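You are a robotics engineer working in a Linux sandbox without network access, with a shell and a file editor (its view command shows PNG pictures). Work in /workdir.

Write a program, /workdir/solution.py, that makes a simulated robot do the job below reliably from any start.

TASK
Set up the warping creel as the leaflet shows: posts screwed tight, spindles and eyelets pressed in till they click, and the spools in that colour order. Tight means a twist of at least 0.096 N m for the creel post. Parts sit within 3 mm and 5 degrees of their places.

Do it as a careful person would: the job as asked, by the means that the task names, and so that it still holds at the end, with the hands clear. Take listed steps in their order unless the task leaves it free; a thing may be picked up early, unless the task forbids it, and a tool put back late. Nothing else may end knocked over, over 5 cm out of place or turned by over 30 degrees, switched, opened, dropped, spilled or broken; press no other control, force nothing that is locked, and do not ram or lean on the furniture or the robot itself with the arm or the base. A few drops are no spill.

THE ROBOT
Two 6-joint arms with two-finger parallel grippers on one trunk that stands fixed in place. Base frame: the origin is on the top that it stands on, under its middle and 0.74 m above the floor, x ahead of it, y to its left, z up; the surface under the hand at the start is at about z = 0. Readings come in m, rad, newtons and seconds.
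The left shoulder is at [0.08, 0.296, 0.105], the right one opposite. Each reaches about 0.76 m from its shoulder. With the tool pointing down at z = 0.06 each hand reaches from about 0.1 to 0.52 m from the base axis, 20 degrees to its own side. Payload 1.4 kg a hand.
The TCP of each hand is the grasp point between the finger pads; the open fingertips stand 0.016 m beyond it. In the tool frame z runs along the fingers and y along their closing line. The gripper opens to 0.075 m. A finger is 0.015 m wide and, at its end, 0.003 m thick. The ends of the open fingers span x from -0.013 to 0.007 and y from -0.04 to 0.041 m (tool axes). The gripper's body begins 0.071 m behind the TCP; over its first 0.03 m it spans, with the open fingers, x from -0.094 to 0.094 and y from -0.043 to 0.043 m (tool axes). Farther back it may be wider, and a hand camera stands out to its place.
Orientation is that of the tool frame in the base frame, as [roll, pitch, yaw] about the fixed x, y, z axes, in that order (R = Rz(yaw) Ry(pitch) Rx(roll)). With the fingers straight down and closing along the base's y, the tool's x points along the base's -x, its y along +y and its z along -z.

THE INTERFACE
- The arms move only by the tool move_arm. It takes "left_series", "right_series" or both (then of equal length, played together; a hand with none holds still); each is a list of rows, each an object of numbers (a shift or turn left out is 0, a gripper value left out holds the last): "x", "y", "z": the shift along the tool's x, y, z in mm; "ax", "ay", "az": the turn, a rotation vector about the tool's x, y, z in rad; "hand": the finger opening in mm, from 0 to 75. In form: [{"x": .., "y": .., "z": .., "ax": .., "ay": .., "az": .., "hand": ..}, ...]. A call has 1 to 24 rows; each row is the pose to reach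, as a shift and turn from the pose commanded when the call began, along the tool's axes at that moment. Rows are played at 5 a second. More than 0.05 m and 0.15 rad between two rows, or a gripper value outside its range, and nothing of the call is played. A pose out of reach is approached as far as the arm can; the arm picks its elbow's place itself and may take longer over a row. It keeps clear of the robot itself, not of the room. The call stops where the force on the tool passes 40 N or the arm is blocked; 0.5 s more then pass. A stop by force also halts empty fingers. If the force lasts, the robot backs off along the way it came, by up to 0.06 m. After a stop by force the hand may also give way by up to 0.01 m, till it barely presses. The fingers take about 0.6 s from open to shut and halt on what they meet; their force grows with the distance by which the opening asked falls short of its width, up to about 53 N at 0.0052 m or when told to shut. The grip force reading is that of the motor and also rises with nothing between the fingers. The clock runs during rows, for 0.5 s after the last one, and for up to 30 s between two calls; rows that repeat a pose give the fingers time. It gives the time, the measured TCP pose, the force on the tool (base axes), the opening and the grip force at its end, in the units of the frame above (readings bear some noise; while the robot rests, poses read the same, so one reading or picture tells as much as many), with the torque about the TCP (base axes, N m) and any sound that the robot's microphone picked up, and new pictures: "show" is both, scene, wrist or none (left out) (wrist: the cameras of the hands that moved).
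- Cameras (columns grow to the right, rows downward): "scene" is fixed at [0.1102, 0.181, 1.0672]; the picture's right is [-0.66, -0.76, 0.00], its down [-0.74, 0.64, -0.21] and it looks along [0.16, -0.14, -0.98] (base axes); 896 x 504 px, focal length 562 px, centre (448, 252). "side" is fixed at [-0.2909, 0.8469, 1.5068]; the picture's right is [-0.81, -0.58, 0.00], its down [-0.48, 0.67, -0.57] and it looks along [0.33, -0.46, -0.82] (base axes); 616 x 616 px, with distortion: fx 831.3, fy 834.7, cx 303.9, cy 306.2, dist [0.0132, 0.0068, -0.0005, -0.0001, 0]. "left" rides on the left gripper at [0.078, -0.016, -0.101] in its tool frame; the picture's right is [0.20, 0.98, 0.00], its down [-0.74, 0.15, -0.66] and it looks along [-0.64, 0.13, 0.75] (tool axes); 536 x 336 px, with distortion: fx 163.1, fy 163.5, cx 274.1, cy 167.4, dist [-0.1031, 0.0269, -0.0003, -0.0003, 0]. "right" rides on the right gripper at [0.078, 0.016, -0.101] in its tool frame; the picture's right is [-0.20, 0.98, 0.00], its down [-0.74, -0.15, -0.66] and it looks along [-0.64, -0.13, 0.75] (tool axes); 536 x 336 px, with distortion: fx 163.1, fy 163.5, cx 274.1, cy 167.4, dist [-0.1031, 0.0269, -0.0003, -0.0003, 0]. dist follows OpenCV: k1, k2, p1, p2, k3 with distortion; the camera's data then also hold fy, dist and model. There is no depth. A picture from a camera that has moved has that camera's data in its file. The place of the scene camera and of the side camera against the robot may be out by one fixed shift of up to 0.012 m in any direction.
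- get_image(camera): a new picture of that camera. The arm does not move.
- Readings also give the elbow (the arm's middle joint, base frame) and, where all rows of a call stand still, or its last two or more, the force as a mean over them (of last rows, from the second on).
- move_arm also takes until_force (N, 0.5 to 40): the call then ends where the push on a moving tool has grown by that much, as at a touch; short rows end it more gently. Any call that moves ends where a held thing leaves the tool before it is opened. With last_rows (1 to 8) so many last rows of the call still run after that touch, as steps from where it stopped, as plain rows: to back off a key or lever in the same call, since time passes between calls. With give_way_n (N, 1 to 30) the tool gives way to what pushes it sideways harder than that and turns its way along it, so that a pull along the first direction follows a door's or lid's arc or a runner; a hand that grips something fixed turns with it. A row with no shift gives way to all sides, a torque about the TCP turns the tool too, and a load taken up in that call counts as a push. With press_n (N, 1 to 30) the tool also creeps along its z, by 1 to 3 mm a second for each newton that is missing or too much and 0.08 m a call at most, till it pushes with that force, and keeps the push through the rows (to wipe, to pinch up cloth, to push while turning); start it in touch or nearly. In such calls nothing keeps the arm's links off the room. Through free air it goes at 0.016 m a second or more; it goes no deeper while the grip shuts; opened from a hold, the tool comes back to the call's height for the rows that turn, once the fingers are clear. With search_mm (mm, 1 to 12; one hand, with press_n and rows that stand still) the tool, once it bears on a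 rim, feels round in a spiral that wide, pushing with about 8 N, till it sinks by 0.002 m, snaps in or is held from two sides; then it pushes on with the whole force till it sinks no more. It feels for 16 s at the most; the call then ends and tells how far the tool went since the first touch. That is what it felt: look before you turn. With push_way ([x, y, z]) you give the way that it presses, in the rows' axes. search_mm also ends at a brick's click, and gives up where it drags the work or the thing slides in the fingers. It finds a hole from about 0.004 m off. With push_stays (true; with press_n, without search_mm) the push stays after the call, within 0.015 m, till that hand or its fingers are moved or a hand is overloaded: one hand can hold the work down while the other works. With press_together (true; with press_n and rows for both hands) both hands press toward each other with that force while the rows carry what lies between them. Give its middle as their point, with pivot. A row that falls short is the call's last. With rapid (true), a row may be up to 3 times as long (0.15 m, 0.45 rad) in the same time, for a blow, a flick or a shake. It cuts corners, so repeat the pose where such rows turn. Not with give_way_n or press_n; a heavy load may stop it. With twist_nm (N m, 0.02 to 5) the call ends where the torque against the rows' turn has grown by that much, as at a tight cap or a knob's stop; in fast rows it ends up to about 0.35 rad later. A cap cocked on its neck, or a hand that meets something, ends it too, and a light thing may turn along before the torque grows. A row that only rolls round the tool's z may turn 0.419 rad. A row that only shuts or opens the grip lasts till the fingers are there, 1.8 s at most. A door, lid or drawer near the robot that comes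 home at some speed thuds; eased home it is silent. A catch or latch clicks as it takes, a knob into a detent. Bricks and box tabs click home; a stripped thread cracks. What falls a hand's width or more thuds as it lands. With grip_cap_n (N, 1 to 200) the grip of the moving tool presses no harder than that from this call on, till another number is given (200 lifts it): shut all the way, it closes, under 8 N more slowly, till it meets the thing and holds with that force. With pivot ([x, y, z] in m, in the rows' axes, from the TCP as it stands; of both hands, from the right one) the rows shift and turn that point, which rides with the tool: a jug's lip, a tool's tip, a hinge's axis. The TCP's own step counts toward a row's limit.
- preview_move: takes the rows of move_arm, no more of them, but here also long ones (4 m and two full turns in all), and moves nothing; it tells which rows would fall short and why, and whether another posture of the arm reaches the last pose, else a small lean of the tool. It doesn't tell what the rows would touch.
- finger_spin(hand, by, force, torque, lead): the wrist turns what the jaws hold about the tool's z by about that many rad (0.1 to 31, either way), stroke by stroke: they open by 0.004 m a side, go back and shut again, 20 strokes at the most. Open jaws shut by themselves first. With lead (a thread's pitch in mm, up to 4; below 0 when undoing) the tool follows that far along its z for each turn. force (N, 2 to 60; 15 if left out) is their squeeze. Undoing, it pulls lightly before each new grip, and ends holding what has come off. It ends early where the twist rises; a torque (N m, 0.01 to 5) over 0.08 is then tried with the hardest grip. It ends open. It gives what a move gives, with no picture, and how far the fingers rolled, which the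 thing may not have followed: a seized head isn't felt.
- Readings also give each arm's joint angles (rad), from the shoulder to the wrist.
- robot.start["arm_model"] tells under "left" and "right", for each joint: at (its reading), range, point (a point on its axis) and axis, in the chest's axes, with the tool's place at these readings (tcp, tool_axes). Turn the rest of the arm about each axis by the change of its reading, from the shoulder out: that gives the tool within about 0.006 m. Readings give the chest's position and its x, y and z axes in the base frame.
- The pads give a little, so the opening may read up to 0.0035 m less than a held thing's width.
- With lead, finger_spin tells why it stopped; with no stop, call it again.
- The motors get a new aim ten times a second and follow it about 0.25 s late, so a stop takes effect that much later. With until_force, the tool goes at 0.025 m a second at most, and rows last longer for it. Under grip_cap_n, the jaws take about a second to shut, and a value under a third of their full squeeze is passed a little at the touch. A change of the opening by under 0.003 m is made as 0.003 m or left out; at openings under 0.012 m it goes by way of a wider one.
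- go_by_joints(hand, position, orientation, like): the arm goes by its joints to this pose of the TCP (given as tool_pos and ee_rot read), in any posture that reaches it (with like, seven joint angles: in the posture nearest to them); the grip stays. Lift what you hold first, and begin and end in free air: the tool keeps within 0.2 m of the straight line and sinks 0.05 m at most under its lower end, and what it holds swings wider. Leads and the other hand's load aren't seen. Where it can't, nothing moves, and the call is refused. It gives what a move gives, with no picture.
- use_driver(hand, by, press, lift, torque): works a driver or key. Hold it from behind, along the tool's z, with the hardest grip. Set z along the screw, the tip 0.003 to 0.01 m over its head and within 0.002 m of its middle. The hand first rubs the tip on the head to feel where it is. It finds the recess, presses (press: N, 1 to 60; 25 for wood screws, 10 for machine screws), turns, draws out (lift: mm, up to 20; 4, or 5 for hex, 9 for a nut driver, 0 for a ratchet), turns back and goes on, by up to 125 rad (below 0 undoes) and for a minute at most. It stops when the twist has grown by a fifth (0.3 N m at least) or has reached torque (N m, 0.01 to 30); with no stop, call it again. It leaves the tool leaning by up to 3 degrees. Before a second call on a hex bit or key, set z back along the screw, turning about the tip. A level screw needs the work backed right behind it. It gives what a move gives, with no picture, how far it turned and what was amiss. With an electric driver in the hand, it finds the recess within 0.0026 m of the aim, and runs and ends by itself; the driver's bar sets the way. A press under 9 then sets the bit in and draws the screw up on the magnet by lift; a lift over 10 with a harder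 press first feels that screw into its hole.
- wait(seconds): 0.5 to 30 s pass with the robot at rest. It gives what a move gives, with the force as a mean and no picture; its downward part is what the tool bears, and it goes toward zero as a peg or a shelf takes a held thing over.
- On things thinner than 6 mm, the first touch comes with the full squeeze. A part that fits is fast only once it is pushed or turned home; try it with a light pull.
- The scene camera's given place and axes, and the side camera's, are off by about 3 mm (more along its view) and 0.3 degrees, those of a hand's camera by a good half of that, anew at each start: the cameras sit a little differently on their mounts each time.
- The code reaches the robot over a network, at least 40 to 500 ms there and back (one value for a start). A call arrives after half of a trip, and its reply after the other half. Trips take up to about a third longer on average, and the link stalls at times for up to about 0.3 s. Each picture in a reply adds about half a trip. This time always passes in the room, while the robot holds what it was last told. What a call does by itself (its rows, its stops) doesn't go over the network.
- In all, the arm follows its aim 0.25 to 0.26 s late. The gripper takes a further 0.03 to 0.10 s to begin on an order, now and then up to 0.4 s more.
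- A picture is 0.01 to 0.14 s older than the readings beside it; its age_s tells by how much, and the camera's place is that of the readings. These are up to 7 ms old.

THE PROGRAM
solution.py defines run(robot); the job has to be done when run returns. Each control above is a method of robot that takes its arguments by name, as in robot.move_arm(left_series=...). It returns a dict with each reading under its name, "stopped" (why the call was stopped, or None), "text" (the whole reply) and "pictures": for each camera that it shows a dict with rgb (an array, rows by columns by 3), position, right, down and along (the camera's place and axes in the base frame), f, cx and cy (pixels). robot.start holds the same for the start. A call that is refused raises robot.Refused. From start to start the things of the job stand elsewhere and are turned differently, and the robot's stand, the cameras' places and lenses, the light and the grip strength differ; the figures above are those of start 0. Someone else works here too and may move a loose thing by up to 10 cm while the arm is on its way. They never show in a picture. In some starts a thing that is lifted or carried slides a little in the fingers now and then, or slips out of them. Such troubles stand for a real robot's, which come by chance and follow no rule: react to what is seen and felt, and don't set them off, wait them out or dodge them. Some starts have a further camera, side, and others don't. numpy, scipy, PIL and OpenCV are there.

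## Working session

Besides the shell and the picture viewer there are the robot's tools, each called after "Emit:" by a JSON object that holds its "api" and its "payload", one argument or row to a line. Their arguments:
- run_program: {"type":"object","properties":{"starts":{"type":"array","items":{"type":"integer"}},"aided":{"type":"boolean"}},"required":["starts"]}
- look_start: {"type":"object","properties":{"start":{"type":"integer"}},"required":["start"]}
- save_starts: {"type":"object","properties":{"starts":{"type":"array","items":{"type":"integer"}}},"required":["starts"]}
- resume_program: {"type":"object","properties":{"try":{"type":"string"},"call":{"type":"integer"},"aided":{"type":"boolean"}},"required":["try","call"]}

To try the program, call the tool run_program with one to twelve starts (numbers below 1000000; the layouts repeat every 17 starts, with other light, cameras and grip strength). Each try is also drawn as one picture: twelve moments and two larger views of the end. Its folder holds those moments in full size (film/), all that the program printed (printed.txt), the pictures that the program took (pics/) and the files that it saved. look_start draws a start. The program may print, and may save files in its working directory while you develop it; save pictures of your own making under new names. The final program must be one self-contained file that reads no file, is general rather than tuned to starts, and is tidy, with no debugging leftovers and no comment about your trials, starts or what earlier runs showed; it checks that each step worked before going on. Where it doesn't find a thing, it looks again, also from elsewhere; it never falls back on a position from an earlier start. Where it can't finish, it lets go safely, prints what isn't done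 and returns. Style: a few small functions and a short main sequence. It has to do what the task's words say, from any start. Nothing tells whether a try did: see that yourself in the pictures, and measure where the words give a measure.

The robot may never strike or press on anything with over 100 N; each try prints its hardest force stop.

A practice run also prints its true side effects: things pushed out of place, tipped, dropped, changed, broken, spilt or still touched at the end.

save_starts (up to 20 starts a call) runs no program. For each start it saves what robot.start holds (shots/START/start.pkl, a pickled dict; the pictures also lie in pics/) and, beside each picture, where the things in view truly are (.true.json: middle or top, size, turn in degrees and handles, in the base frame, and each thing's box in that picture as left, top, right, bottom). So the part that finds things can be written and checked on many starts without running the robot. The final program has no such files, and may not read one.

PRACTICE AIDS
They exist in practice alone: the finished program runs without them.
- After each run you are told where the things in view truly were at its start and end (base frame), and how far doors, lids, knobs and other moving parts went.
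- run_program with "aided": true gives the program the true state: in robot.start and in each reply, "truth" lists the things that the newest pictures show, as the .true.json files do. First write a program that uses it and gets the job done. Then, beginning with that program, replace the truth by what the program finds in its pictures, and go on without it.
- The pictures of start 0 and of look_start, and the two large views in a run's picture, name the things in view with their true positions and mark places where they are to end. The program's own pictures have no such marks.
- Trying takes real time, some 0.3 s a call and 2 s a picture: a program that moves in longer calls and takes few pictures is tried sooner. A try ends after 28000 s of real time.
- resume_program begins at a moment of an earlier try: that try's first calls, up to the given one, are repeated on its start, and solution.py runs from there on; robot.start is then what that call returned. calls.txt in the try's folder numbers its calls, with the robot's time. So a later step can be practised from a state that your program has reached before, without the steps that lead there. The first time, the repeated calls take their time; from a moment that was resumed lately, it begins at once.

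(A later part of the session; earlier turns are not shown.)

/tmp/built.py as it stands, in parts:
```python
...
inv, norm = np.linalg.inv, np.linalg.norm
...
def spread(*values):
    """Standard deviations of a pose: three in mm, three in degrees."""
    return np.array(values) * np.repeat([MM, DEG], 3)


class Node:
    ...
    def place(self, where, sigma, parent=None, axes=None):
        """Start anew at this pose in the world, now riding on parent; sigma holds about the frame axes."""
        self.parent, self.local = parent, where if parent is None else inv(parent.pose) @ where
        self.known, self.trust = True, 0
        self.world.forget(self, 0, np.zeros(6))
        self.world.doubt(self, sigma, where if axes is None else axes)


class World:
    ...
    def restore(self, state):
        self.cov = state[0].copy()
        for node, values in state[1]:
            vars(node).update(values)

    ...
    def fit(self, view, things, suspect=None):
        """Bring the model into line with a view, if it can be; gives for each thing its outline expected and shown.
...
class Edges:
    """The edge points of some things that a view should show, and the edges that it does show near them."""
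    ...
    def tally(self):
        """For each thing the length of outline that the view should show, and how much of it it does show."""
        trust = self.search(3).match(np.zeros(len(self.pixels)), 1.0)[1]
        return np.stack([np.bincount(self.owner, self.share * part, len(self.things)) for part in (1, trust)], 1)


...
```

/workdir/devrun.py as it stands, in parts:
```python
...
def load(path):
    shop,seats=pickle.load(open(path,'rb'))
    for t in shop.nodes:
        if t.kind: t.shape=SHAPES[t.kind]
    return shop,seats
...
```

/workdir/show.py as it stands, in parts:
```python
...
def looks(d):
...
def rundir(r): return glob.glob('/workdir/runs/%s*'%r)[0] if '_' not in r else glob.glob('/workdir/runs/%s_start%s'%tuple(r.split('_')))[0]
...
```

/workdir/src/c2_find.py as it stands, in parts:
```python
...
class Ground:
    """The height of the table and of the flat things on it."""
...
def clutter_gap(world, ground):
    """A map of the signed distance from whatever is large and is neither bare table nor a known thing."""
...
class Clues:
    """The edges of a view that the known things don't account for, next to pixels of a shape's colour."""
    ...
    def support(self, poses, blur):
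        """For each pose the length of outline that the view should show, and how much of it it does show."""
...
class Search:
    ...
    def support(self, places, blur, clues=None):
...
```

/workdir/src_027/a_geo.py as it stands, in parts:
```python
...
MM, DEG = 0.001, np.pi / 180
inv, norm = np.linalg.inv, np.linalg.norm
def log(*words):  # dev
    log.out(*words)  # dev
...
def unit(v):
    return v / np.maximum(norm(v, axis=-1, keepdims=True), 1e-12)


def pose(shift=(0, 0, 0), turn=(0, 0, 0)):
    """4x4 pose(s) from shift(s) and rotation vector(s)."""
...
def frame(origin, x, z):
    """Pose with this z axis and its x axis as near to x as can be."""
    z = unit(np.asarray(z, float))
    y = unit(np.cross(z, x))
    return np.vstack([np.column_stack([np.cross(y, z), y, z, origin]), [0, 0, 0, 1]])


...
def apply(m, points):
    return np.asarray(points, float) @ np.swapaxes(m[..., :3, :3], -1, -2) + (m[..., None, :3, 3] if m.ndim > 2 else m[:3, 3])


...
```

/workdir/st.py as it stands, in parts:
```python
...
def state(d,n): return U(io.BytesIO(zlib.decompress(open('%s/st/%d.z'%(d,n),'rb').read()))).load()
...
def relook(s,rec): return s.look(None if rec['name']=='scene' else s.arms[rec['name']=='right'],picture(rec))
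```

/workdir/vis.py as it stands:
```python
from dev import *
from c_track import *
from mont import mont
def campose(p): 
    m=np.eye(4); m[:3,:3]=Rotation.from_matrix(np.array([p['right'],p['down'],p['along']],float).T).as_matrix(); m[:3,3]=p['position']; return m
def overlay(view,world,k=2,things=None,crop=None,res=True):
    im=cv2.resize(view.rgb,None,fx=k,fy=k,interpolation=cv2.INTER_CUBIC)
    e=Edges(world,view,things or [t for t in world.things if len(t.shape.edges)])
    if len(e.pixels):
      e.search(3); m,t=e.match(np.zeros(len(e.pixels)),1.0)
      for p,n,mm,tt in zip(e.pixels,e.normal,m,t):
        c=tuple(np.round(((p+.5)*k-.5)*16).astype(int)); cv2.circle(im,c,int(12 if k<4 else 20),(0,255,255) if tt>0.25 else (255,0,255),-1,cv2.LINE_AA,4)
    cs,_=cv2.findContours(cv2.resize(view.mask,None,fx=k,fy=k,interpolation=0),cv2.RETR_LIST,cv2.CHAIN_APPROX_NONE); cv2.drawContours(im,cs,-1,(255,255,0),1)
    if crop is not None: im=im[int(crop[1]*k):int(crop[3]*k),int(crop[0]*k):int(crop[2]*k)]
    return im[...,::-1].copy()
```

```bash
cd /workdir; grep -H 'CHECKPOINT 10 ' runs/027_*/log.txt; for r in 60 63 64 66; do grep -E ' eyelet \[.*merit' runs/027_start$r/log.txt | cut -c1-120; done; cat ed.py; sed -n '636p;602p' runs/027_start63/calls.txt
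python - <<'E'
import pickle
f=open('/workdir/runs/027_start63/looks.pkl','rb')
while True:
    try: r=pickle.load(f)
    except EOFError: break
    if r['n']==864: print(r['truth'][:20] if r['truth'] else None)
E
```

```text
runs/027_start60/log.txt: 718 1743 CHECKPOINT 10 cpu 162
runs/027_start61/log.txt: 668 1543 CHECKPOINT 10 cpu 172
runs/027_start62/log.txt: 637 1622 CHECKPOINT 10 cpu 142
runs/027_start63/log.txt: 632 1357 CHECKPOINT 10 cpu 149
runs/027_start64/log.txt: 689 1502 CHECKPOINT 10 cpu 167
runs/027_start65/log.txt: 642 1389 CHECKPOINT 10 cpu 153
runs/027_start66/log.txt: 598 1283 CHECKPOINT 10 cpu 137
runs/027_start67/log.txt: 627 1358 CHECKPOINT 10 cpu 132
runs/027_start69/log.txt: 577 1271 CHECKPOINT 10 cpu 142
 736 1804   eyelet [ 277.9 -280.8   17.1] right merit 13.8 [-10.7   0.   10.4   0.  125.    0. ] 
 781 1903   eyelet [ 231.4 -326.6   25. ] right merit 13.4 [ -8.8   0.   15.8   0.  145.    0. ] 
 823 1994   eyelet [ 390.9 -306.6   17.2] right merit 13.1 [   8.     0.    16.6   -0.  -120.    -0. ] 
 874 2120   eyelet [ 275.2 -180.9   16.9] right merit 9.7 [-11.4   0.    6.4   0.  105.    0. ] 
 650 1408   eyelet [168.6 137.   23.5] left merit 8.0 [-11.   0. -14.   0.  90.   0.] rest
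 667 1440   eyelet [180.6 228.4   9.2] left merit 14.1 [-10.7   0.   10.4   0.  125.    0. ] 
 730 1587   eyelet [182.8   8.6  25. ] left merit 13.8 [ -6.6   0.   17.8   0.  160.    0. ] 
 846 1892   eyelet [407.3 -39.5  17.1] left merit 13.7 [-9.2  0.   4.3  0.  95.   0. ] 
 931 2027   eyelet [266.1  24.   17.5] right merit 13.8 [-9.2  0.   4.3  0.  95.   0. ] 
 705 1542   eyelet [214.8 -12.1   9.3] left merit 6.8 [-10.3   0.    1.6   0.   80.    0. ] rest
 724 1588   eyelet [142.   37.1  10.1] left merit 13.8 [-9.   0.   3.5  0.  90.   0. ] 
 767 1674   eyelet [191.4 -35.5  10.5] right merit 10.6 [-11.2   0.   10.4   0.  115.    0. ] 
 820 1775   eyelet [ 345.4 -251.6   17.5] right merit 9.9 [ 11.    0.    9.5  -0.  -90.   -0. ] rest
 837 1805   eyelet [ 323.8 -174.9   17.4] right merit 14.3 [ -8.8   0.   13.8   0.  145.    0. ] 
 880 1891   eyelet [ 253.2 -239.1   17.4] right merit 14.0 [-10.7   0.   10.4   0.  125.    0. ] 
 628 1388   eyelet [225.9  86.   18.6] left merit 9.4 [-11.4   0.    7.5   0.  100.    0. ] 
 670 1470   eyelet [192.6  67.   25. ] left merit 13.4 [ -7.4   0.   17.2   0.  155.    0. ] 
 712 1552   eyelet [212.6 142.2  19.5] left merit 5.8 [ -3.  -11.   -1.    0.  127.3 127.3] rest
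 730 1591   eyelet [253.  110.5  17.2] left merit 13.8 [-9.2  0.   4.3  0.  95.   0. ] 
 868 1971   eyelet [236.3 -26.3  17.2] left merit 5.7 [-11.    0.    3.5   0.   90.    0. ] 
 973 2150   eyelet [390.4 283.1   9.2] left merit 14.3 [ -9.9   0.   12.2   0.  135.    0. ] 
import re
def sub(f,a,b,n=1):
    p='/workdir/'+(f if '.' in f else 'src/'+f+'.py'); s=open(p).read()
    assert s.count(a)==n,(f,a[:60],s.count(a)); open(p,'w').write(s.replace(a,b))
def func(f,name,new):
    """replace a def (top level or method) by new text"""
    p='/workdir/'+(f if '.' in f else 'src/'+f+'.py'); s=open(p).read()
    m=list(re.finditer(r'^( *)(def|class) %s\b.*\n(?:\1 .*\n|\n+(?=\1 ))*'%re.escape(name),s,re.M)); assert len(m)==1,(f,name,len(m))
    open(p,'w').write(s[:m[0].start()]+new.lstrip('\n')+s[m[0].end():])
602 1316.0 s move_arm
636 1368.2 s get_image
[{'name': 'warp spool', 'centre': [0.287, 0.449, 0.075], 'size': [0.046, 0.046, 0.072], 'yaw': -105.0, 'tilt': 0, 'foot_top_z': [0.039, 0.111]}, {'name': 'warp spool', 'centre': [0.288, 0.383, 0.075], 'size': [0.046, 0.046, 0.072], 'yaw': -73.0, 'tilt': 0, 'foot_top_z': [0.039, 0.111]}, {'name': 'warp spool', 'centre': [0.289, 0.317, 0.075], 'size': [0.046, 0.046, 0.072], 'yaw': 137.0, 'tilt': 0, 'foot_top_z': [0.039, 0.111]}, {'name': 'warp spool', 'centre': [0.288, 0.25, 0.075], 'size': [0.046, 0.046, 0.072], 'yaw': -36.0, 'tilt': 0, 'foot_top_z': [0.039, 0.111]}, {'name': 'guide rail', 'centre': [0.288, 0.351, 0.193], 'size': [0.312, 0.03, 0.02], 'yaw': 90.0, 'tilt': 1, 'foot_top_z': [0.183, 0.204]}, {'name': 'creel spindle', 'centre': [0.288, 0.449, 0.072], 'size': [0.028, 0.028, 0.11], 'yaw': 54.0, 'tilt': 0, 'foot_top_z': [0.017, 0.127]}, {'name': 'creel spindle', 'centre': [0.288, 0.251, 0.072], 'size': [0.028, 0.028,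 0.11], 'yaw': 149.0, 'tilt': 0, 'foot_top_z': [0.017, 0.127]}, {'name': 'creel spindle', 'centre': [0.288, 0.383, 0.072], 'size': [0.028, 0.028, 0.11], 'yaw': 170.0, 'tilt': 0, 'foot_top_z': [0.017, 0.127]}, {'name': 'creel spindle', 'centre': [0.288, 0.317, 0.072], 'size': [0.028, 0.028, 0.11], 'yaw': -19.0, 'tilt': 0, 'foot_top_z': [0.017, 0.127]}, {'name': 'creel post', 'centre': [0.288, 0.492, 0.109], 'size': [0.02, 0.02, 0.172], 'yaw': -146.0, 'tilt': 0, 'foot_top_z': [0.023, 0.195]}, {'name': 'creel post', 'centre': [0.288, 0.208, 0.109], 'size': [0.02, 0.02, 0.172], 'yaw': -133.0, 'tilt': 0, 'foot_top_z': [0.023, 0.195]}, {'name': 'guide eyelet', 'centre': [0.285, 0.318, 0.216], 'size': [0.019, 0.019, 0.026], 'yaw': 3.0, 'tilt': 4, 'foot_top_z': [0.202, 0.23]}, {'name': 'guide eyelet', 'centre': [0.288, 0.45, 0.202], 'size': [0.019, 0.019, 0.026], 'yaw': -126.0, 'tilt': 1, 'foot_top_z': [0.189, 0.216]}, {'name': 'guide eyelet', 'centre': [0.288, 0.384, 0.202], 'size': [0.019, 0.019, 0.026], 'yaw': 65.0, 'tilt': 1, 'foot_top_z': [0.189, 0.216]}, {'name': 'guide eyelet', 'centre': [0.265, 0.031, 0.018], 'size': [0.019, 0.019, 0.026], 'yaw': 140.0, 'tilt': 90, 'foot_top_z': [0.007, 0.028]}, {'name': 'creel base', 'centre': [0.288, 0.35, 0.017], 'size': [0.32, 0.12, 0.034], 'yaw': -90.0, 'tilt': 0, 'foot_top_z': [0.0, 0.034]}]
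```

```bash
cd /workdir; cat > t15.py <<'E'
"""eyelet in hand: model against truth at each look near the rail"""
import pickle,sys,glob,numpy as np
np.set_printoptions(precision=1,suppress=True,linewidth=170)
for run in sys.argv[1:]:
    d=glob.glob('/workdir/runs/%s_start%s'%tuple(run.split('_')))[0]; print(run)
    L={int(l.split()[0]):l.split()[2] for l in open(d+'/log.txt') if len(l.split())>2 and l.split()[2] in('hover','seen')}
    f=open(d+'/looks.pkl','rb')
    while True:
        try: r=pickle.load(f)
        except EOFError: break
        held=[t for t in r['things'] if t[0]=='eyelet' and t[4]=='hand']
        if not held or r['n'] not in L or not r['truth']: continue
        m=held[0][1]; rail=[t for t in r['things'] if t[0]=='rail'][0][1]
        c=m[:3,3]-0.001*m[:3,2]-rail[:3,3]-0.01*rail[:3,2]
        tr=[t for t in r['truth'] if t['name']=='guide rail']
        if not tr: continue
        e=min((t for t in r['truth'] if t['name']=='guide eyelet'),key=lambda t:np.linalg.norm(np.array(t['centre'])-tr[0]['centre']-c),default=None)
        if e is None: continue
        err=(np.array(e['centre'])-tr[0]['centre']-c)*1e3
        if np.abs(err).max()>20: continue
        h=[h for h in r['hands'] if np.linalg.norm(h[0][:3,3]-m[:3,3])<.04][0][0]
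        print(r['n'],L[r['n']],'true-model',err,'true over home %.0f'%(e['centre'][2]*1e3-202),'tilt',e['tilt'],'model tilt %.0f'%np.degrees(np.arccos(m[2,2])),'closing',h[:2,1],'rail z',tr[0]['centre'][2])
E
python t15.py 027_63 027_66 027_60 027_61 027_62 027_64 027_69 027_67
```

```text
027_63
680 hover true-model [ 0.2 -0.6 -0.6] true over home 35 tilt 8 model tilt 0 closing [-0.9  0.5] rail z 0.193
685 seen true-model [ 0.7 -1.7  0.2] true over home 3 tilt 4 model tilt 0 closing [-0.9  0.5] rail z 0.193
744 hover true-model [-0.3 -0.6 -0.3] true over home 36 tilt 2 model tilt 1 closing [-0.3  0.9] rail z 0.193
749 seen true-model [-0.7 -1.3 -0.5] true over home 2 tilt 3 model tilt 0 closing [-0.3  0.9] rail z 0.193
859 hover true-model [ 0.2 -1.1  2.7] true over home 37 tilt 3 model tilt 2 closing [0.3 0.9] rail z 0.193
864 seen true-model [-0.9 -2.1  3.3] true over home 14 tilt 4 model tilt 2 closing [0.3 0.9] rail z 0.193
870 seen true-model [-0.5 -1.4  2.2] true over home 14 tilt 4 model tilt 2 closing [0.3 0.9] rail z 0.193
876 seen true-model [-0.4 -1.2  2.3] true over home 14 tilt 4 model tilt 2 closing [0.3 0.9] rail z 0.193
884 seen true-model [-0.7 -0.8  2.3] true over home 14 tilt 4 model tilt 2 closing [0.3 0.9] rail z 0.193
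894 hover true-model [ 0.4 -0.7  4. ] true over home 24 tilt 14 model tilt 13 closing [0.3 0.9] rail z 0.193
899 seen true-model [ 0.  -0.4  3.3] true over home 14 tilt 2 model tilt 2 closing [0.3 0.9] rail z 0.193
905 seen true-model [ 0.5 -0.1  3.6] true over home 13 tilt 3 model tilt 2 closing [0.3 0.9] rail z 0.193
943 hover true-model [-0.7 -1.6  0.1] true over home 26 tilt 1 model tilt 2 closing [-1. -0.] rail z 0.193
949 seen true-model [-0.2 -1.4  0.1] true over home 8 tilt 1 model tilt 1 closing [-1. -0.] rail z 0.193
027_66
641 hover true-model [-0.7  0.5 -0.5] true over home 35 tilt 1 model tilt 1 closing [0.2 1. ] rail z 0.193
647 seen true-model [-0.2  0.9 -0.2] true over home 4 tilt 2 model tilt 1 closing [0.2 1. ] rail z 0.193
683 hover true-model [ 0.1 -0.   0.8] true over home 39 tilt 2 model tilt 0 closing [-0.3  0.9] rail z 0.193
689 seen true-model [-0.1  0.2  1. ] true over home 3 tilt 2 model tilt 1 closing [-0.3  0.9] rail z 0.193
743 hover true-model [-0.4  0.3 -0.2] true over home 37 tilt 2 model tilt 1 closing [0.3 0.9] rail z 0.193
749 seen true-model [-0.2  0.5  0.7] true over home 7 tilt 2 model tilt 1 closing [0.3 0.9] rail z 0.193
883 hover true-model [-0.5 -0.  -2.3] true over home 37 tilt 16 model tilt 2 closing [-0.2  1. ] rail z 0.193
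889 seen true-model [-1.7 -0.3 -2.6] true over home 13 tilt 17 model tilt 4 closing [-0.2  1. ] rail z 0.193
896 seen true-model [-1.3  0.  -2.9] true over home 13 tilt 16 model tilt 3 closing [-0.2  1. ] rail z 0.193
904 seen true-model [-1.3  0.2 -2.2] true over home 12 tilt 16 model tilt 3 closing [-0.2  1. ] rail z 0.193
912 seen true-model [-1.5 -1.7 -2.5] true over home 13 tilt 16 model tilt 3 closing [-0.2  1. ] rail z 0.193
923 hover true-model [-3.2 -0.3 -2.3] true over home 22 tilt 30 model tilt 14 closing [-0.2  1. ] rail z 0.193
943 seen true-model [-1.6 -1.1 -2.9] true over home 10 tilt 16 model tilt 3 closing [-0.2  1. ] rail z 0.193
957 seen true-model [-1.8 -0.9 -3.4] true over home 9 tilt 16 model tilt 3 closing [-0.2  1. ] rail z 0.193
987 hover true-model [ 0.8 -0.4 -0.8] true over home 35 tilt 1 model tilt 1 closing [-0.5  0.9] rail z 0.193
995 seen true-model [ 0.8 -1.2  0.2] true over home 4 tilt 1 model tilt 1 closing [-0.5  0.9] rail z 0.193
027_60
748 hover true-model [0.5 0.6 0.1] true over home 37 tilt 1 model tilt 1 closing [-0.3  0.9] rail z 0.193
756 seen true-model [1.4 0.2 0.4] true over home 5 tilt 1 model tilt 1 closing [-0.3  0.9] rail z 0.193
793 hover true-model [-0.6 -1.9  0.5] true over home 34 tilt 0 model tilt 0 closing [-0.8  0.7] rail z 0.193
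801 seen true-model [-0.2 -1.4 -0.3] true over home 3 tilt 0 model tilt 1 closing [-0.8  0.7] rail z 0.193
836 hover true-model [-1.8  0.1  0.7] true over home 36 tilt 2 model tilt 1 closing [-0.2 -1. ] rail z 0.193
842 seen true-model [-0.6  0.   0.5] true over home 3 tilt 2 model tilt 1 closing [-0.2 -1. ] rail z 0.193
887 hover true-model [-0.  -0.8 -0.5] true over home 33 tilt 1 model tilt 1 closing [-1.  0.] rail z 0.193
893 seen true-model [ 0.1 -0.5  0.5] true over home 4 tilt 1 model tilt 1 closing [-1.  0.] rail z 0.193
027_61
714 hover true-model [ 0.2 -0.5  0.7] true over home 23 tilt 3 model tilt 2 closing [-0.9  0.3] rail z 0.193
720 seen true-model [ 0.4 -1.2  1.3] true over home 5 tilt 2 model tilt 0 closing [-0.9  0.3] rail z 0.193
775 hover true-model [-0.1 -2.4 -1. ] true over home 34 tilt 4 model tilt 1 closing [-0.9  0.3] rail z 0.193
780 seen true-model [-1.1 -3.8 -1.2] true over home 7 tilt 1 model tilt 1 closing [-0.9  0.3] rail z 0.193
816 hover true-model [ 1.9  0.3 -0.5] true over home 33 tilt 16 model tilt 0 closing [0.6 0.8] rail z 0.193
821 seen true-model [ 1.2 -0.8 -2.6] true over home 5 tilt 12 model tilt 2 closing [0.6 0.8] rail z 0.194
897 hover true-model [-3.2  0.4 -0.3] true over home 34 tilt 1 model tilt 1 closing [-0.  1.] rail z 0.193
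903 seen true-model [-3.7 -0.   0.2] true over home 4 tilt 1 model tilt 1 closing [0. 1.] rail z 0.193
027_62
684 hover true-model [0.7 0.8 0.4] true over home 35 tilt 0 model tilt 1 closing [-0.9  0.3] rail z 0.193
689 seen true-model [-0.8 -0.7 -0.6] true over home 4 tilt 0 model tilt 1 closing [-0.9  0.3] rail z 0.193
752 hover true-model [-1.4 -2.3  0.2] true over home 35 tilt 1 model tilt 0 closing [-0.9  0.3] rail z 0.193
759 seen true-model [-1.6 -3.   0.2] true over home 8 tilt 1 model tilt 1 closing [-0.9  0.3] rail z 0.193
797 hover true-model [-1.3 -0.4 -0.8] true over home 35 tilt 0 model tilt 0 closing [-0.2  1. ] rail z 0.193
803 seen true-model [-0.9  0.8 -0.5] true over home 4 tilt 0 model tilt 1 closing [-0.2  1. ] rail z 0.193
837 hover true-model [ 0.   1.3 -0.1] true over home 36 tilt 16 model tilt 1 closing [-1.  0.] rail z 0.193
844 seen true-model [-0.1  0.8 -0.4] true over home 7 tilt 10 model tilt 1 closing [-1.  0.] rail z 0.193
027_64
736 hover true-model [-0.9 -3.1 -0. ] true over home 36 tilt 1 model tilt 1 closing [0.7 0.7] rail z 0.193
741 seen true-model [-0.  -3.7  5. ] true over home 12 tilt 3 model tilt 1 closing [0.7 0.8] rail z 0.193
780 hover true-model [-1.2 -0.8  0.1] true over home 37 tilt 1 model tilt 1 closing [-0.5  0.9] rail z 0.193
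787 seen true-model [-0.1 -0.7  0.2] true over home 4 tilt 2 model tilt 0 closing [-0.5  0.9] rail z 0.193
850 hover true-model [ 0.2 -0.5 -0.4] true over home 35 tilt 1 model tilt 2 closing [-0.8  0.7] rail z 0.193
858 seen true-model [0.7 0.3 0.4] true over home 4 tilt 2 model tilt 1 closing [-0.7  0.7] rail z 0.193
892 hover true-model [ 0.7 -1.3  0.3] true over home 36 tilt 0 model tilt 0 closing [-0.9 -0.3] rail z 0.193
898 seen true-model [0.8 0.2 0.6] true over home 6 tilt 1 model tilt 0 closing [-0.9 -0.3] rail z 0.193
027_69
626 hover true-model [ 0.7  1.  -0.8] true over home 36 tilt 1 model tilt 0 closing [-0.5  0.9] rail z 0.193
631 seen true-model [ 1.7  0.1 -0.3] true over home 6 tilt 2 model tilt 1 closing [-0.5  0.9] rail z 0.193
671 hover true-model [-1.3 -0.   0.1] true over home 37 tilt 1 model tilt 1 closing [0.2 1. ] rail z 0.193
679 seen true-model [-0.2  0.5  0.1] true over home 2 tilt 1 model tilt 1 closing [0.2 1. ] rail z 0.193
715 hover true-model [ 0.7  0.7 -0.3] true over home 34 tilt 1 model tilt 0 closing [-0.9 -0.5] rail z 0.193
726 seen true-model [0.3 0.5 0.1] true over home 5 tilt 1 model tilt 1 closing [-0.9 -0.5] rail z 0.193
786 hover true-model [10.8  3.5 10.5] true over home 51 tilt 76 model tilt 2 closing [0. 1.] rail z 0.193
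791 seen true-model [11.5  3.4  9.6] true over home 13 tilt 75 model tilt 0 closing [-0.  1.] rail z 0.193
838 hover true-model [-1.1 -0.4 -0.2] true over home 32 tilt 0 model tilt 0 closing [-0.  1.] rail z 0.193
844 seen true-model [-1.3 -1.  -0. ] true over home 3 tilt 1 model tilt 0 closing [0. 1.] rail z 0.193
027_67
676 hover true-model [-1.4 -0.3  2.1] true over home 41 tilt 1 model tilt 1 closing [-0.  1.] rail z 0.193
682 seen true-model [-0.3 -0.4  1.4] true over home 7 tilt 1 model tilt 0 closing [-0.  1.] rail z 0.193
718 hover true-model [-1.7  0.3 -0.4] true over home 35 tilt 2 model tilt 2 closing [-0.  1.] rail z 0.193
726 seen true-model [-1.9  0.4 -0.1] true over home 8 tilt 3 model tilt 1 closing [-0.  1.] rail z 0.193
763 hover true-model [-0.5 -0.2  0.1] true over home 39 tilt 1 model tilt 3 closing [-0.3  0.9] rail z 0.193
770 seen true-model [-0.2  0.3  0.5] true over home 6 tilt 3 model tilt 0 closing [-0.4  0.9] rail z 0.193
```

```bash
cd /workdir; cat st.py; cat src/c2_find.py
```

```text
"""load the state before look n of a run, with its picture"""
import sys,pickle,zlib,io; sys.path[:0]=['/workdir','/workdir/src']
from show import *
from h_skill import *
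np.set_printoptions(precision=1,suppress=True,linewidth=170)
class U(pickle.Unpickler):
    def persistent_load(s,p): return SHAPES[p[1]] if p[0]=='shape' else p[1].astype(float) if p[0]=='cov' else dict(text=p[1]) if p[0]=='reply' else None
def state(d,n): return U(io.BytesIO(zlib.decompress(open('%s/st/%d.z'%(d,n),'rb').read()))).load()
def picture(rec): return dict(rgb=cv2.imread(rec['file'])[...,::-1].copy(),f=rec['focal'][0],fy=rec['focal'][1],cx=rec['centre'][0]+.5,cy=rec['centre'][1]+.5,dist=rec['dist'])
def relook(s,rec): return s.look(None if rec['name']=='scene' else s.arms[rec['name']=='right'],picture(rec))
from c_track import *

# ---------------------------------------------------------------- finding things in pictures

COLOURS = ('blue', 'red', 'yellow', 'white')
# The tilts at which a kind of thing may be met, each with its spread (both in degrees) and its weight.
UPRIGHT, LYING = (0, 0, 1), (90, 7, 1)
STANCES = {'leaflet': [(30, 0.3, 1)], 'post': [UPRIGHT, UPRIGHT, LYING], 'spindle': [LYING, LYING, LYING, UPRIGHT],
           'eyelet': [(90, 0.3, 1), (90, 0.3, 1), (74, 0.3, 1), (74, 0.3, 1), (80, 7, 0.85), (0, 0, 1.1), (180, 0, 0.65)],
           **dict.fromkeys(COLOURS, [UPRIGHT, UPRIGHT, LYING])}
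FIELD = np.array([[-0.05, -0.65], [0.68, 1.0]])
CELL = 5 * MM
GRID = np.stack(np.meshgrid(*(np.arange(lo + CELL / 2, hi, CELL) for lo, hi in FIELD.T), [0]), -1)[:, :, 0]
RIVALS = TINTS[[COLOUR[name] for name in ('table', 'cherry', 'birch', 'china', 'blue', 'red', 'yellow')]]


def in_field(points):
    return ((points[..., :2] > FIELD[0]) & (points[..., :2] < FIELD[1])).all(-1)


def bare_table(view):
    """The cells of the grid at which a view shows the bare table."""
    pixels = view.project(GRID)
    return view.shows(pixels) & (view.sample(view.table(), pixels, cv2.INTER_NEAREST) > 0)


def on_map(grid, points):
    """Values of a map of the field at points."""
    size = np.array(grid.shape[::-1])
    cell = np.clip((np.nan_to_num(points[..., :2]) - FIELD[0]) / (FIELD[1] - FIELD[0]) * size, 0, size - 1).astype(int)
    return grid[cell[..., 1], cell[..., 0]]


class Ground:
    """The height of the table and of the flat things on it."""

    def __init__(self, world):
        self.heights = np.zeros(np.rint((FIELD[1] - FIELD[0]) / MM).astype(int)[::-1], np.float32)
        tops = [apply(thing.pose, [(lo[0], lo[1], hi[2]), (hi[0], lo[1], hi[2]), hi, (lo[0], hi[1], hi[2])])
                for thing in world.seen if thing.pose[2, 2] > 0.99 for lo, hi in thing.shape.boxes]
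        for top in sorted((top for top in tops if top[0, 2] < 0.06), key=lambda top: top[0, 2]):
            cv2.fillConvexPoly(self.heights, np.rint((top[:, :2] - FIELD[0]) / MM).astype(np.int32), float(top[:, 2].mean()))
        self.limits = cv2.erode(self.heights, np.ones((5, 5))), cv2.dilate(self.heights, np.ones((13, 13)))

    def at(self, points):
        return on_map(self.heights, points)

    def rest(self, shape, places):
        """Poses of a shape let down at places (x, y, yaw, tilt, perch); an upright peg is taken to stand in a hole.

        Beside a step in the ground, the perch tells how far up that step a rod lies, from 0 to 1."""
        m = pose(places[:, :3] * [1, 1, 0], Z * places[:, 2:3]) @ pose((0, 0, 0), Y * places[:, 3:4])
        if shape.rods:
            z, radius = np.array([(z, r) for z0, z1, r, _ in shape.rods for z in np.linspace(z0, z1, 5)]).T
            axis = apply(m, z[:, None] * Z)
            low, high = ((on_map(limit, axis) + radius * np.abs(np.sin(places[:, 3:4])) - axis[..., 2]).max(1) for limit in self.limits)
            m[:, 2, 3] = low + places[:, 4].clip(0, 1) * (high - low)
        m[:, 2, 3] = np.where(np.cos(places[:, 3]) > 0.8, self.at(places), m[:, 2, 3])
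        return m


def barred(world):
    """The cells of the grid that the robot or the wall stands on."""
    return np.any([thing.shape.distance(apply(inv(thing.pose), GRID + 0.02 * Z)) < 0
                   for thing in world.things if thing.kind in ('foot', 'mast', 'wall')], 0)


def clutter_gap(world, ground):
    """A map of the signed distance from whatever is large and is neither bare table nor a known thing."""
    eye = np.array([0.3, 0.2, 50])
    covered = world.cast(eye, unit(GRID - eye).reshape(-1, 3))[0].reshape(world.bare.shape) < norm(GRID - eye, axis=2) - MM
    other = ~(world.bare | covered | barred(world) | (ground.at(GRID) > 0))
    large = cv2.morphologyEx(other.astype(np.uint8), cv2.MORPH_OPEN, cv2.getStructuringElement(cv2.MORPH_ELLIPSE, (12, 12)))
    return (cv2.distanceTransform(1 - large, cv2.DIST_L2, 3) - cv2.distanceTransform(large, cv2.DIST_L2, 3)) * CELL


class Clues:
    """The edges of a view that the known things don't account for, next to pixels of a shape's colour."""

    def __init__(self, world, view, shape):
        self.view, self.shape, size = view, shape, view.mask.shape[::-1]
        grid = np.stack(np.meshgrid(*(np.arange(1.5, n, 4) for n in size)), -1)
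        rays = view.rays(grid)
        depth, colour = world.cast(view.pose[:3, 3], rays)
        depth = np.minimum(depth, 9)
        self.depth, within, paper = (cv2.resize(a.reshape(grid.shape[:2]).astype(np.float32), size) for a in
                                     (depth, in_field(view.pose[:3, 3] + rays * depth[:, None]), colour == COLOUR['label']))
        self.known = view.mask | (paper > 0.1)
        self.explain(world, world.seen)
        self.table, bare, smooth = np.zeros_like(view.mask), view.table() * (within > 0.5), view.balanced()
        if bare.any():
            cv2.fillConvexPoly(self.table, cv2.convexHull(cv2.findNonZero(bare)), 1)
        self.table = cv2.dilate(self.table, np.ones((25, 25))) * (within > 0.5)
        tint, light = chroma(smooth), smooth.mean(2) - LEVELS[shape.colour].mean()
        own, *others = (np.square(tint - each) @ np.ones(3, np.float32) for each in (TINTS[shape.colour], *RIVALS))
        vivid = float(norm(TINTS[shape.colour]))
        keenness = 0.5 if shape.rods else 0.25
        self.likeness = np.exp(-keenness * (own / (0.13 + 0.3 * vivid) ** 2 + np.maximum(own - np.min(others, 0), 0) / 0.2 ** 2
                                            + np.minimum(light + 0.45, 0) ** 2 / (0.15 + 0.8 * vivid) ** 2)) * (paper < 0.1)
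        self.relief, self.glare = self.likeness, view.glare()
        if shape.colour == COLOUR['china']:
            self.likeness = np.maximum(self.likeness, self.glare * (paper < 0.1))
            self.relief = self.likeness * (1 + 3 * np.maximum(cv2.GaussianBlur(view.log[..., 2], (0, 0), 0.5) - 5.2, 0))
        dx, dy = (cv2.Scharr(view.log, -1, *order) / 32 for order in ((1, 0), (0, 1)))
        field = np.stack([(dx * dx - dy * dy).sum(2), 2 * (dx * dy).sum(2)], -1) / ((dx * dx + dy * dy).sum(2) + 0.07 ** 2)[..., None]
        field *= (cv2.dilate(self.likeness, np.ones((5, 5))) * (self.known == 0))[..., None]
        self.field, self.blur = field, None

    def explain(self, world, things):
        """Rule out the edges of these things as clues."""
        if things:
            edges = Edges(world, self.view, things)
            for pixel, normal, length in zip(edges.pixels, edges.normal, edges.length):
                ends = np.rint(pixel + np.outer([-0.6, 0.6], normal[::-1] * [1, -1]) * length).astype(int)
                cv2.line(self.known, tuple(ends[0]), tuple(ends[1]), 1, 2)

    def blurred(self, blur):
        if blur != self.blur:
            self.blur, self.soft = blur, np.clip(cv2.GaussianBlur(self.field, (0, 0), blur) * (0.75 + 0.6 * blur), -1, 1)
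        return self.soft

    def sees(self, points, pixels):
        behind = norm(points - self.view.pose[:3, 3], axis=-1) - self.view.sample(self.depth, pixels)
        return self.view.shows(pixels) & (behind < 0.008)

    def filling(self, poses):
        """For each pose how many points of the core the view should show, and how many have the right colour."""
        points = apply(poses, self.shape.core)
        pixels = self.view.project(points)
        shown = self.sees(points, pixels)
        return np.stack([shown.sum(1), (shown * np.minimum(2 * self.view.sample(self.likeness, pixels), 1)).sum(1)])

    def support(self, poses, blur):
        """For each pose the length of outline that the view should show, and how much of it it does show."""
        view, rows, out = self.view, self.shape.sketch, np.zeros((2, len(poses)))
        inside = view.shows(view.project(apply(poses, rows[::9, :3]))).any(1)
        poses = poses[inside]
        eye = np.einsum('nji,nj->ni', poses[:, :3, :3], view.pose[:3, 3] - poses[:, :3, 3])
        if self.shape.rods:
            poses, eye = poses @ about_z(np.arctan2(eye[:, 1], eye[:, 0])), np.c_[norm(eye[:, :2], axis=1), 0 * eye[:, 0], eye[:, 2]]
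        sight = eye[:, None] - rows[:, :3]
        faces = np.stack([(sight * rows[:, 6:9]).sum(2), (sight * rows[:, 9:12]).sum(2)]) / norm(sight, axis=2)
        facing = (faces.max(0) > 0.12) * np.where((faces.min(0) > 0.2) & bool(self.shape.rods), 0.4, 1)
        points = apply(poses, rows[:, :3])
        pixels = view.project(points)
        along = view.project(apply(poses, rows[:, :3] + rows[:, 3:6])) - pixels
        length = norm(along, axis=2) + 1e-6
        c, s = np.moveaxis(along, -1, 0) / length
        field, fresh = view.sample(self.blurred(blur), pixels), view.sample(self.known, pixels, cv2.INTER_NEAREST) == 0
        response = field[..., 0] * (s * s - c * c) - field[..., 1] * 2 * c * s
        if self.shape.rods:
            across = unit(view.project(apply(poses, rows[:, :3] + MM * (rows[:, 6:9] + rows[:, 9:12]))) - pixels) * (0.8 + blur)
            step = view.sample(self.relief, pixels - across) - view.sample(self.relief, pixels + across)
            response = np.maximum(response, np.minimum(1.3 * step, 1) - 0.2)
            facing = facing * (1 - 0.7 * view.sample(self.glare, pixels + across) * (1 - np.maximum(response, 0)))
        weight = facing * self.sees(points, pixels) * np.minimum(length, 6) / 6
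        out[:, inside] = (weight * np.where(fresh, 1, 0.5)).sum(1), (weight * fresh * response).sum(1)
        return out

    def guesses(self, ground, stances, rng, n):
        """Places, with the spread and weight of their stance, at which a piece of the outline lies on an edge of the view."""
        view, field = self.view, self.blurred(1.5)
        odds = (np.square(field).sum(2) * self.table).ravel().astype(float) + 1e-12
        row, column = np.unravel_index(rng.choice(len(odds), n, p=odds / odds.sum()), self.table.shape)
        pixels, angle = np.c_[column, row].astype(float), np.arctan2(*field[row, column].T[::-1]) / 2 + np.pi / 2
        rays, beside = (r / np.maximum(-r[:, 2:], 0.05) for r in (view.rays(pixels), view.rays(pixels + heading(angle)[:, :2])))
        tilt, sway, weight = (np.array(stances)[rng.integers(len(stances), size=n)] * [DEG, DEG, 1]).T
        tilt = tilt + sway * rng.normal(size=n)
        piece = self.shape.sketch[rng.integers(len(self.shape.sketch), size=n)]
        tangent = np.einsum('nij,nj->ni', pose((0, 0, 0), Y * tilt[:, None])[:, :3, :3], piece[:, 3:6])
        yaw = np.arctan2(*(beside - rays).T[1::-1]) - np.arctan2(*tangent.T[1::-1]) + np.pi * rng.integers(2, size=n)
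        places = np.c_[view.pose[:2, 3] + rays[:, :2] * view.pose[2, 3], yaw, tilt, rng.uniform(-0.3, 0.7, n), sway, weight]
        for _ in range(2):
            points = apply(ground.rest(self.shape, places), piece[:, None, :3])[:, 0]
            places[:, :2] += view.pose[:2, 3] + rays[:, :2] * (view.pose[2, 3] - points[:, 2:]) - points[:, :2]
        return places


class Search:
    """A search in some views for things of a kind that aren't yet known."""

    def __init__(self, world, views, kind, keep=48):
        self.world, self.shape, self.ground, self.stances = world, SHAPES[kind], Ground(world), STANCES.get(kind, [UPRIGHT])
        self.clues = [Clues(world, view, self.shape) for view in views]
        self.plain = np.clip(clutter_gap(world, self.ground) / 0.035, 0.15, 1) * ~barred(world)
        self.rng, (lo, hi) = world.rng, self.shape.bounds
        self.ends, self.size = np.array([lo, hi]) * (Z if self.shape.rods else 1), norm(hi - lo)
        seeds = []
        for clue in self.clues:
            places = clue.guesses(self.ground, self.stances, self.rng, 3000 if self.shape.rods else 6000)
            seeds.append(self.choose(places, keep, 1.5, [clue]))
        self.places = np.vstack(seeds)
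        for blur, step, share in ((3, 5, 2), (3, 3.5, 1), (1.5, 2.5, 1), (1.5, 1.5, 0.7), (0.7, 1, 0.5), (0.7, 0.5, 0.5)):
            self.places = self.choose(self.places, int(share * keep), blur)
            for _ in range(3):
                self.places = self.improved(self.places, blur, step * MM)

    def odds(self, poses):
        """A peg is unlikely to stand upright where the ground is too low to have a hole."""
        return np.where((poses[..., 2, 2] > 0.8) & (poses[..., 2, 3] < 0.02) & (self.ends[0, 2] < 0), 0.3, 1)

    def support(self, places, blur, clues=None):
        poses = self.ground.rest(self.shape, places)
        support = sum(clue.support(poses, blur) for clue in clues or self.clues)
        if self.shape.rods:
            shown, right = sum(clue.filling(poses) for clue in self.clues)
            support[1] *= (0.3 + 0.7 * right / (shown + 1)) * on_map(self.plain, places) * places[:, 6] * self.odds(poses)
        for shape, spot in self.world.phantoms:
            support[1, norm(apply(poses, self.ends).mean(1) - spot, axis=1) < 0.2 * self.size] *= 0.7 if shape is self.shape else 1
        return support

    def merit(self, places, *arguments):
        return np.where(in_field(places), [-0.25, 1] @ self.support(places, *arguments), -np.inf)

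    def choose(self, places, n, *arguments):
        """The best places, no two of them alike."""
        marks, chosen = apply(self.ground.rest(self.shape, places), self.ends), []
        for i in np.argsort(-self.merit(places, *arguments))[:12 * n]:
            if len(chosen) < n and (norm(marks[chosen] - marks[i], axis=2).max(1) > 0.008 + 0.08 * self.size).all():
                chosen.append(i)
        return places[chosen]

    def improved(self, places, blur, step, n=8):
        tries, rng = np.repeat(places[:, None], n, 1), self.rng
        slide = heading(tries[:, 1, 2] + np.pi / 2 * rng.integers(2, size=len(tries)))[:, :2]
        tries[:, 1, :2] += slide * rng.normal(size=(len(tries), 1)) * 0.15 * self.size
        moves = rng.normal(size=tries.shape) * step * (np.arange(n) > 1)[:, None]
        tries[..., :3] += moves[..., :3] * [1, 1, 1.5 / self.size]
        tries[..., 3] += moves[..., 3] * 200 * tries[..., 5]
        tries[..., 4] = (tries[..., 4] + moves[..., 4] * 120).clip(0, 1)
        return tries[np.arange(len(tries)), self.merit(np.vstack(tries), blur).reshape(-1, n).argmax(1)]

    def rivals(self, where, n=24):
        """For each stance the best pose about this one, and the stance's weight."""
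        for tilt, sway, weight in sorted(set(self.stances)):
            yaw, middle = np.arange(n) * 2 * np.pi / n, apply(where, self.ends.mean(0))
            spots = middle - heading(yaw) * np.sin(tilt * DEG) * self.ends.mean(0)[2]
            places = np.c_[spots[:, :2], yaw, np.tile([tilt * DEG, 0.3, sway * DEG, weight], (n, 1))]
            for blur, step in [(1.5, 2)] * 3 + [(0.7, 1)] * 3 + [(0.7, 0.5)] * 2:
                places = self.improved(places, blur, step * MM)
            rival = self.ground.rest(self.shape, places)[self.merit(places, 0.7).argmax()]
            yield rival, weight * self.odds(rival)

    def best(self):
        """The likeliest pose that is left, with the outline that the views should show of it and do show."""
        for clue in self.clues:
            clue.explain(self.world, [thing for thing in self.world.things if thing.shape is self.shape])
        poses, merit = self.ground.rest(self.shape, self.places), self.merit(self.places, 0.7)
        for thing in self.world.seen if self.shape.rods else []:
            merit[(thing.shape.distance(apply(inv(thing.pose) @ poses, self.shape.core[-3:])) < -MM).any(1)] = -np.inf
        i = merit.argmax()
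        return poses[i], *self.support(self.places[i:i + 1], 0.7)[:, 0] * np.isfinite(merit[i])
```

```bash
cd /workdir; cat show.py | head -40; ls -d runs/*/st | wc -l; for d in runs/02[0-7]*/; do echo -n "$d:$(awk '/ eyelet \[/{e=1} e' $d/log.txt 2>/dev/null | grep -c hover):$(ls $d/st 2>/dev/null | wc -l) "; done
```

```text
"""show.py RUN call... [-z kind] : overlays of recorded looks"""
import sys,glob,pickle; sys.path[:0]=['/workdir','/workdir/src']
from c_track import *
from vis import overlay
from mont import mont
def looks(d):
    out=[]
    with open(d+'/looks.pkl','rb') as f:
        while True:
            try: out.append(pickle.load(f))
            except EOFError: break
    fs=sorted((f for f in glob.glob(d+'/pics/*.png') if not f.split('/')[-1].startswith('000')),key=lambda f:int(f.split('/')[-1].split('_')[0]))
    real=[r for r in out if r['n']>0]
    for r,f in zip(real[::-1],fs[::-1]): r['file']=f
    for r in out: r.setdefault('file',d+'/pics/000_scene.png')
    return out
def rundir(r): return glob.glob('/workdir/runs/%s*'%r)[0] if '_' not in r else glob.glob('/workdir/runs/%s_start%s'%tuple(r.split('_')))[0]
def rebuild(d,rec):
    w=World(); f=rec['file']
    v=View(dict(rgb=cv2.imread(f)[...,::-1].copy(),f=rec['focal'][0],fy=rec['focal'][1],cx=rec['centre'][0]+.5,cy=rec['centre'][1]+.5,dist=rec['dist']),Node(w,rec['pose']),np.unpackbits(rec['mask'])[:np.prod(rec['size'])].reshape(rec['size']))
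    for t in rec['things']: Node(w,t[1],kind=t[0])
    return w,v
if __name__=='__main__':
    a=sys.argv[1:]; opt={}
    for k in('-z','-k','-c','-r','-w'):
        if k in a: i=a.index(k); opt[k]=a[i+1]; del a[i:i+2]
    d=rundir(a[0]); L=looks(d); want=[]
    for x in a[1:]:
        lo,hi=(x.split('-')*2)[:2] if '-' in x else (x,x); want+=[r for r in L if int(lo)<=r['n']<=int(hi)]
    ims=[]
    for r in want:
        w,v=rebuild(d,r); k=float(opt.get('-k',1.5 if r['name']!='scene' else .9)); crop=None
        if '-z' in opt:
            z=opt['-z']
            if ',' in z: p=np.array(list(map(float,z.split(','))))/1000
            else: p=[apply(t[1],Z*SHAPES[t[0]].bounds[0,2]) for t in r['things'] if t[4]=='hand'][0]
            c=v.project(p); h=int(opt.get('-w',45)); c=np.clip(c,h,np.array(r['size'][::-1])-h); crop=[*(c-h),*(c+h)]; k=float(opt.get('-k',4))
        ims.append(overlay(v,w,k,crop=crop))
        if '-r' in opt: im=cv2.resize(v.rgb,None,fx=k,fy=k,interpolation=cv2.INTER_CUBIC)[...,::-1]; ims[-1]=im if crop is None else im[int(crop[1]*k):int(crop[3]*k),int(crop[0]*k):int(crop[2]*k)]
        print(r['n'],r['name'],r['fitted'],' '.join('%s:%.0f/%.0f'%(t[0][:3],t[3][1],t[3][0]) for t in r['things'] if t[3] is not None and t[3][0]>3))
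26
runs/020_start34/:0:0 runs/021_start34/:0:42 runs/021_start39/:0:53 runs/021_start44/:0:105 runs/021_start45/:56:379 runs/022_start51/:0:208 runs/022_start52/:43:361 runs/022_start53/:47:367 runs/022_start55/:0:6 runs/022_start56/:74:441 runs/022_start57/:11:315 runs/022_start58/:1:246 runs/022_start59/:13:272 runs/023_start52/:0:34 runs/024_start52/:0:34 runs/025_start52/:0:2 runs/026_start52/:0:2 runs/027_start60/:4:278 runs/027_start61/:4:288 runs/027_start62/:4:260 runs/027_start63/:5:302 runs/027_start64/:4:287 runs/027_start65/:2:1321 runs/027_start66/:6:303 runs/027_start67/:3:252 runs/027_start68/:0:155 runs/027_start69/:5:268 
```

```bash
cd /workdir; cat > b5.py <<'E'
"""benchmark: pitch of a held eyelet"""
from st import *
import a_geo; a_geo.log.out=lambda *w:None
def cases(runs):
    for run in runs:
        d=rundir(run); LL={r['n']:r for r in looks(d)}
        ns=[int(l.split()[0]) for l in open(d+'/log.txt') if l.split()[2:5]==['hover','0','0']]
        for n in ns:
            r=LL[n]; held=[t for t in r['things'] if t[0]=='eyelet' and t[4]=='hand']
            if not held or not r['truth']: continue
            m=held[0][1]; rail=[t for t in r['things'] if t[0]=='rail'][0][1]
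            tr=[t for t in r['truth'] if t['name']=='guide rail']
            if not tr: continue
            c=m[:3,3]-rail[:3,3]-0.01*rail[:3,2]
            e=min((t for t in r['truth'] if t['name']=='guide eyelet'),key=lambda t:np.linalg.norm(np.array(t['centre'])-tr[0]['centre']-c),default=None)
            s=state(d,n-1); s.clutter=clutter_gap(s,Ground(s))
            views=[relook(s,LL[k]) for k in (n-1,n)]
            yield run,n,s,views,e,tr[0]
if __name__=='__main__':
    import pickle
    out=[]
    for run,n,s,views,e,tr in cases(sys.argv[1:]):
        arm=[a for a in s.arms if a.held][0]; th=arm.held; start=th.pose; hand=arm.hand.pose; res=[]
        for pitch in (-32,-16,0,16,32):
            before=s.state(); pivot=frame(apply(start,0.006*Z),hand[:3,0],hand[:3,2])
            th.place(pivot@pose((0,0,0),Y*pitch*DEG)@inv(pivot)@start,spread(2,.4,2,.5,2.5,.5),arm.hand,pivot)
            for v in views: s.fit(v,[th])
            ex,sh=sum(Edges(s,v,[th]).tally()[0] for v in views); res.append(sh-.2*ex); s.restore(before)
        th.known=False; clues=[Clues(s,v,th.shape) for v in views]; th.known=True
        g=np.array([(x,z) for x in np.arange(-4,4.1,1) for z in np.arange(-4,4.1,1)])*MM; r2=[]
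        for pitch in (-32,-16,0,16,32):
            P=pivot@pose(np.c_[g[:,0],0*g[:,0],g[:,1]],Y*pitch*DEG)@inv(pivot)@start
            sup=sum(c.support(P,.7) for c in clues); r2.append(([-.25,1]@sup-.04*(g**2).sum(1)/MM**2).max())
        w=views[arm.side=='left']
        print(run,n,'tilt %2d'%e['tilt'],'model %.0f'%np.degrees(np.arccos(start[2,2])),np.array(res),np.array(r2),'along closing %.2f'%abs(unit(w.pose[:3,3]-start[:3,3])@hand[:3,1]),flush=True)
E
export OMP_NUM_THREADS=1; (python b5.py 027_60 027_61 027_62 027_63 027_69 > /tmp/a.txt 2>&1 &  python b5.py 027_64 027_65 027_66 027_67 > /tmp/b.txt 2>&1; wait); cat /tmp/a.txt /tmp/b.txt
```

```text
027_60 748 tilt  1 model 1 [-2.4 -0.7  4.1 -0.2 -0.1] [-4.1 -3.9 -3.  -2.5 -2.8] along closing 0.80
027_60 793 tilt  0 model 0 [-1.9 -0.7  6.5  1.7  0.6] [-5.4 -2.6  0.4 -0.4 -3.4] along closing 0.52
027_60 836 tilt  2 model 1 [-1.4 -0.4  1.5 -1.2 -0.4] [-0.4  0.4  1.4  0.8  0.9] along closing 1.00
027_60 887 tilt  1 model 1 [ 1.5  0.2  4.3  0.3 -0.5] [-0.7 -1.2 -2.1 -2.8 -4.1] along closing 0.96
027_61 714 tilt  3 model 2 [-0.1  0.3  2.1  0.6  0.3] [ 0.7  1.7  1.9  0.2 -0.2] along closing 0.53
027_61 775 tilt  4 model 1 [-0.1  0.2  1.8 -0.7 -1.2] [ 2.7  4.2  4.5  2.3 -0.4] along closing 0.77
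027_61 816 tilt 16 model 0 [-1.5  0.1  1.8 -2.1 -0.6] [-0.6  3.8  0.7 -2.4 -2.5] along closing 0.96
027_61 897 tilt  1 model 1 [-0.2  2.4  6.7  2.1 -0.2] [-1.5  0.2  4.3  1.3 -2.2] along closing 0.97
027_62 684 tilt  0 model 1 [-1.2 -1.   2.6 -0.8 -1.2] [-0.3 -1.  -1.  -0.7 -1.3] along closing 0.69
027_62 752 tilt  1 model 0 [-1.1 -0.7  0.7  1.  -0.2] [-2.1 -1.6 -1.3 -1.4 -1.5] along closing 0.68
027_62 797 tilt  0 model 0 [-1.1  0.6  2.2 -0.  -1. ] [1.7 2.7 3.9 1.8 1. ] along closing 0.97
027_62 837 tilt 16 model 1 [-2.5 -0.3  2.8 -0.4 -2. ] [2.2 3.4 4.8 4.5 1.3] along closing 0.93
027_63 680 tilt  8 model 0 [-1.2  1.2  4.9  0.7 -0.3] [0.9 3.5 5.9 6.3 3.4] along closing 0.81
027_63 744 tilt  2 model 1 [-0.2  0.   4.   0.  -1.3] [-1.8 -1.4 -0.4 -1.  -2.2] along closing 0.98
027_63 859 tilt  3 model 2 [-0.4  0.5  2.4 -0.   0.5] [-2.1  0.2  2.7  0.9 -1. ] along closing 0.97
027_63 943 tilt  1 model 2 [ 0.2 -0.   1.5  0.  -0.2] [-0.3  0.2  0.4  0.1 -0.3] along closing 0.98
027_69 626 tilt  1 model 0 [ 0.3  0.7  1.7  0.4 -0.7] [-3.  -3.4 -3.5 -3.4 -3.3] along closing 0.79
027_69 671 tilt  1 model 1 [-1.8 -1.2  2.1 -1.2 -2. ] [-2.4 -1.8 -0.7 -2.2 -3.3] along closing 0.98
027_69 715 tilt  1 model 0 [-0.9  0.7  2.4  0.2  0. ] [-0.3  1.5  0.8  0.2  0.8] along closing 0.82
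027_69 786 tilt 76 model 2 [-2.1 -1.9 -1.9 -3.  -4. ] [-4.1 -4.6 -4.3 -4.5 -5. ] along closing 1.00
027_69 838 tilt  0 model 0 [ 0.2  0.9  2.8 -0.1  0.4] [-3.9 -4.5 -3.2 -4.7 -4. ] along closing 0.99
027_64 736 tilt  1 model 1 [-2.4  0.6  3.1  0.8 -0.4] [ 0.2  2.2  4.4  1.3 -2.3] along closing 0.75
027_64 780 tilt  1 model 1 [-0.9  0.4  4.4  0.5 -0. ] [-4.1 -2.2 -0.6 -2.8 -4.8] along closing 0.99
027_64 850 tilt  1 model 2 [-0.7 -0.2  3.8 -0.5  0. ] [-0.8  3.1  3.6  1.8  0.8] along closing 0.80
027_64 892 tilt  0 model 0 [-1.6  1.2  4.   1.   0.3] [3.9 4.3 4.9 5.1 3.8] along closing 0.55
027_65 671 tilt  1 model 1 [-0.5 -1.   2.6 -0.5 -0.7] [-2.7 -3.3 -3.9 -3.9 -2.8] along closing 0.87
027_65 1332 tilt  1 model 1 [-1.   0.3  3.2 -0.3 -0.2] [-1.9 -0.4  1.1 -0.2 -1.7] along closing 0.90
027_66 641 tilt  1 model 1 [-1.7 -0.5  2.3  0.9 -1.3] [-0.2  1.4  3.9  3.2 -0.7] along closing 0.88
027_66 683 tilt  2 model 0 [-1.  -0.8  3.9 -0.1 -1.1] [-1.5 -1.1  0.4 -1.7 -1.8] along closing 0.92
027_66 743 tilt  2 model 1 [-1.8  0.6  1.5  0.3 -1.4] [-4.9 -2.8 -2.5 -4.2 -5. ] along closing 0.99
027_66 883 tilt 16 model 2 [-0.2 -1.   0.4  0.6  0.3] [-0.6 -1.3 -0.4  1.9  2.9] along closing 0.99
027_66 987 tilt  1 model 1 [-1.5 -0.9  2.9  0.4 -0. ] [-2.8 -2.8 -2.2 -2.9 -3.5] along closing 1.00
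027_67 676 tilt  1 model 1 [ 0.4  0.8  2.1 -0.   0.8] [-2.5 -3.5 -2.8 -2.3 -1.8] along closing 0.91
027_67 718 tilt  2 model 2 [-0.2  1.8  2.9  1.7  0.7] [-2.  -3.5 -3.  -3.  -2. ] along closing 0.89
027_67 763 tilt  1 model 3 [-1.6  0.   3.7 -0.6 -1.4] [-2.8 -1.9 -1.4 -2.5 -3.4] along closing 0.93
```

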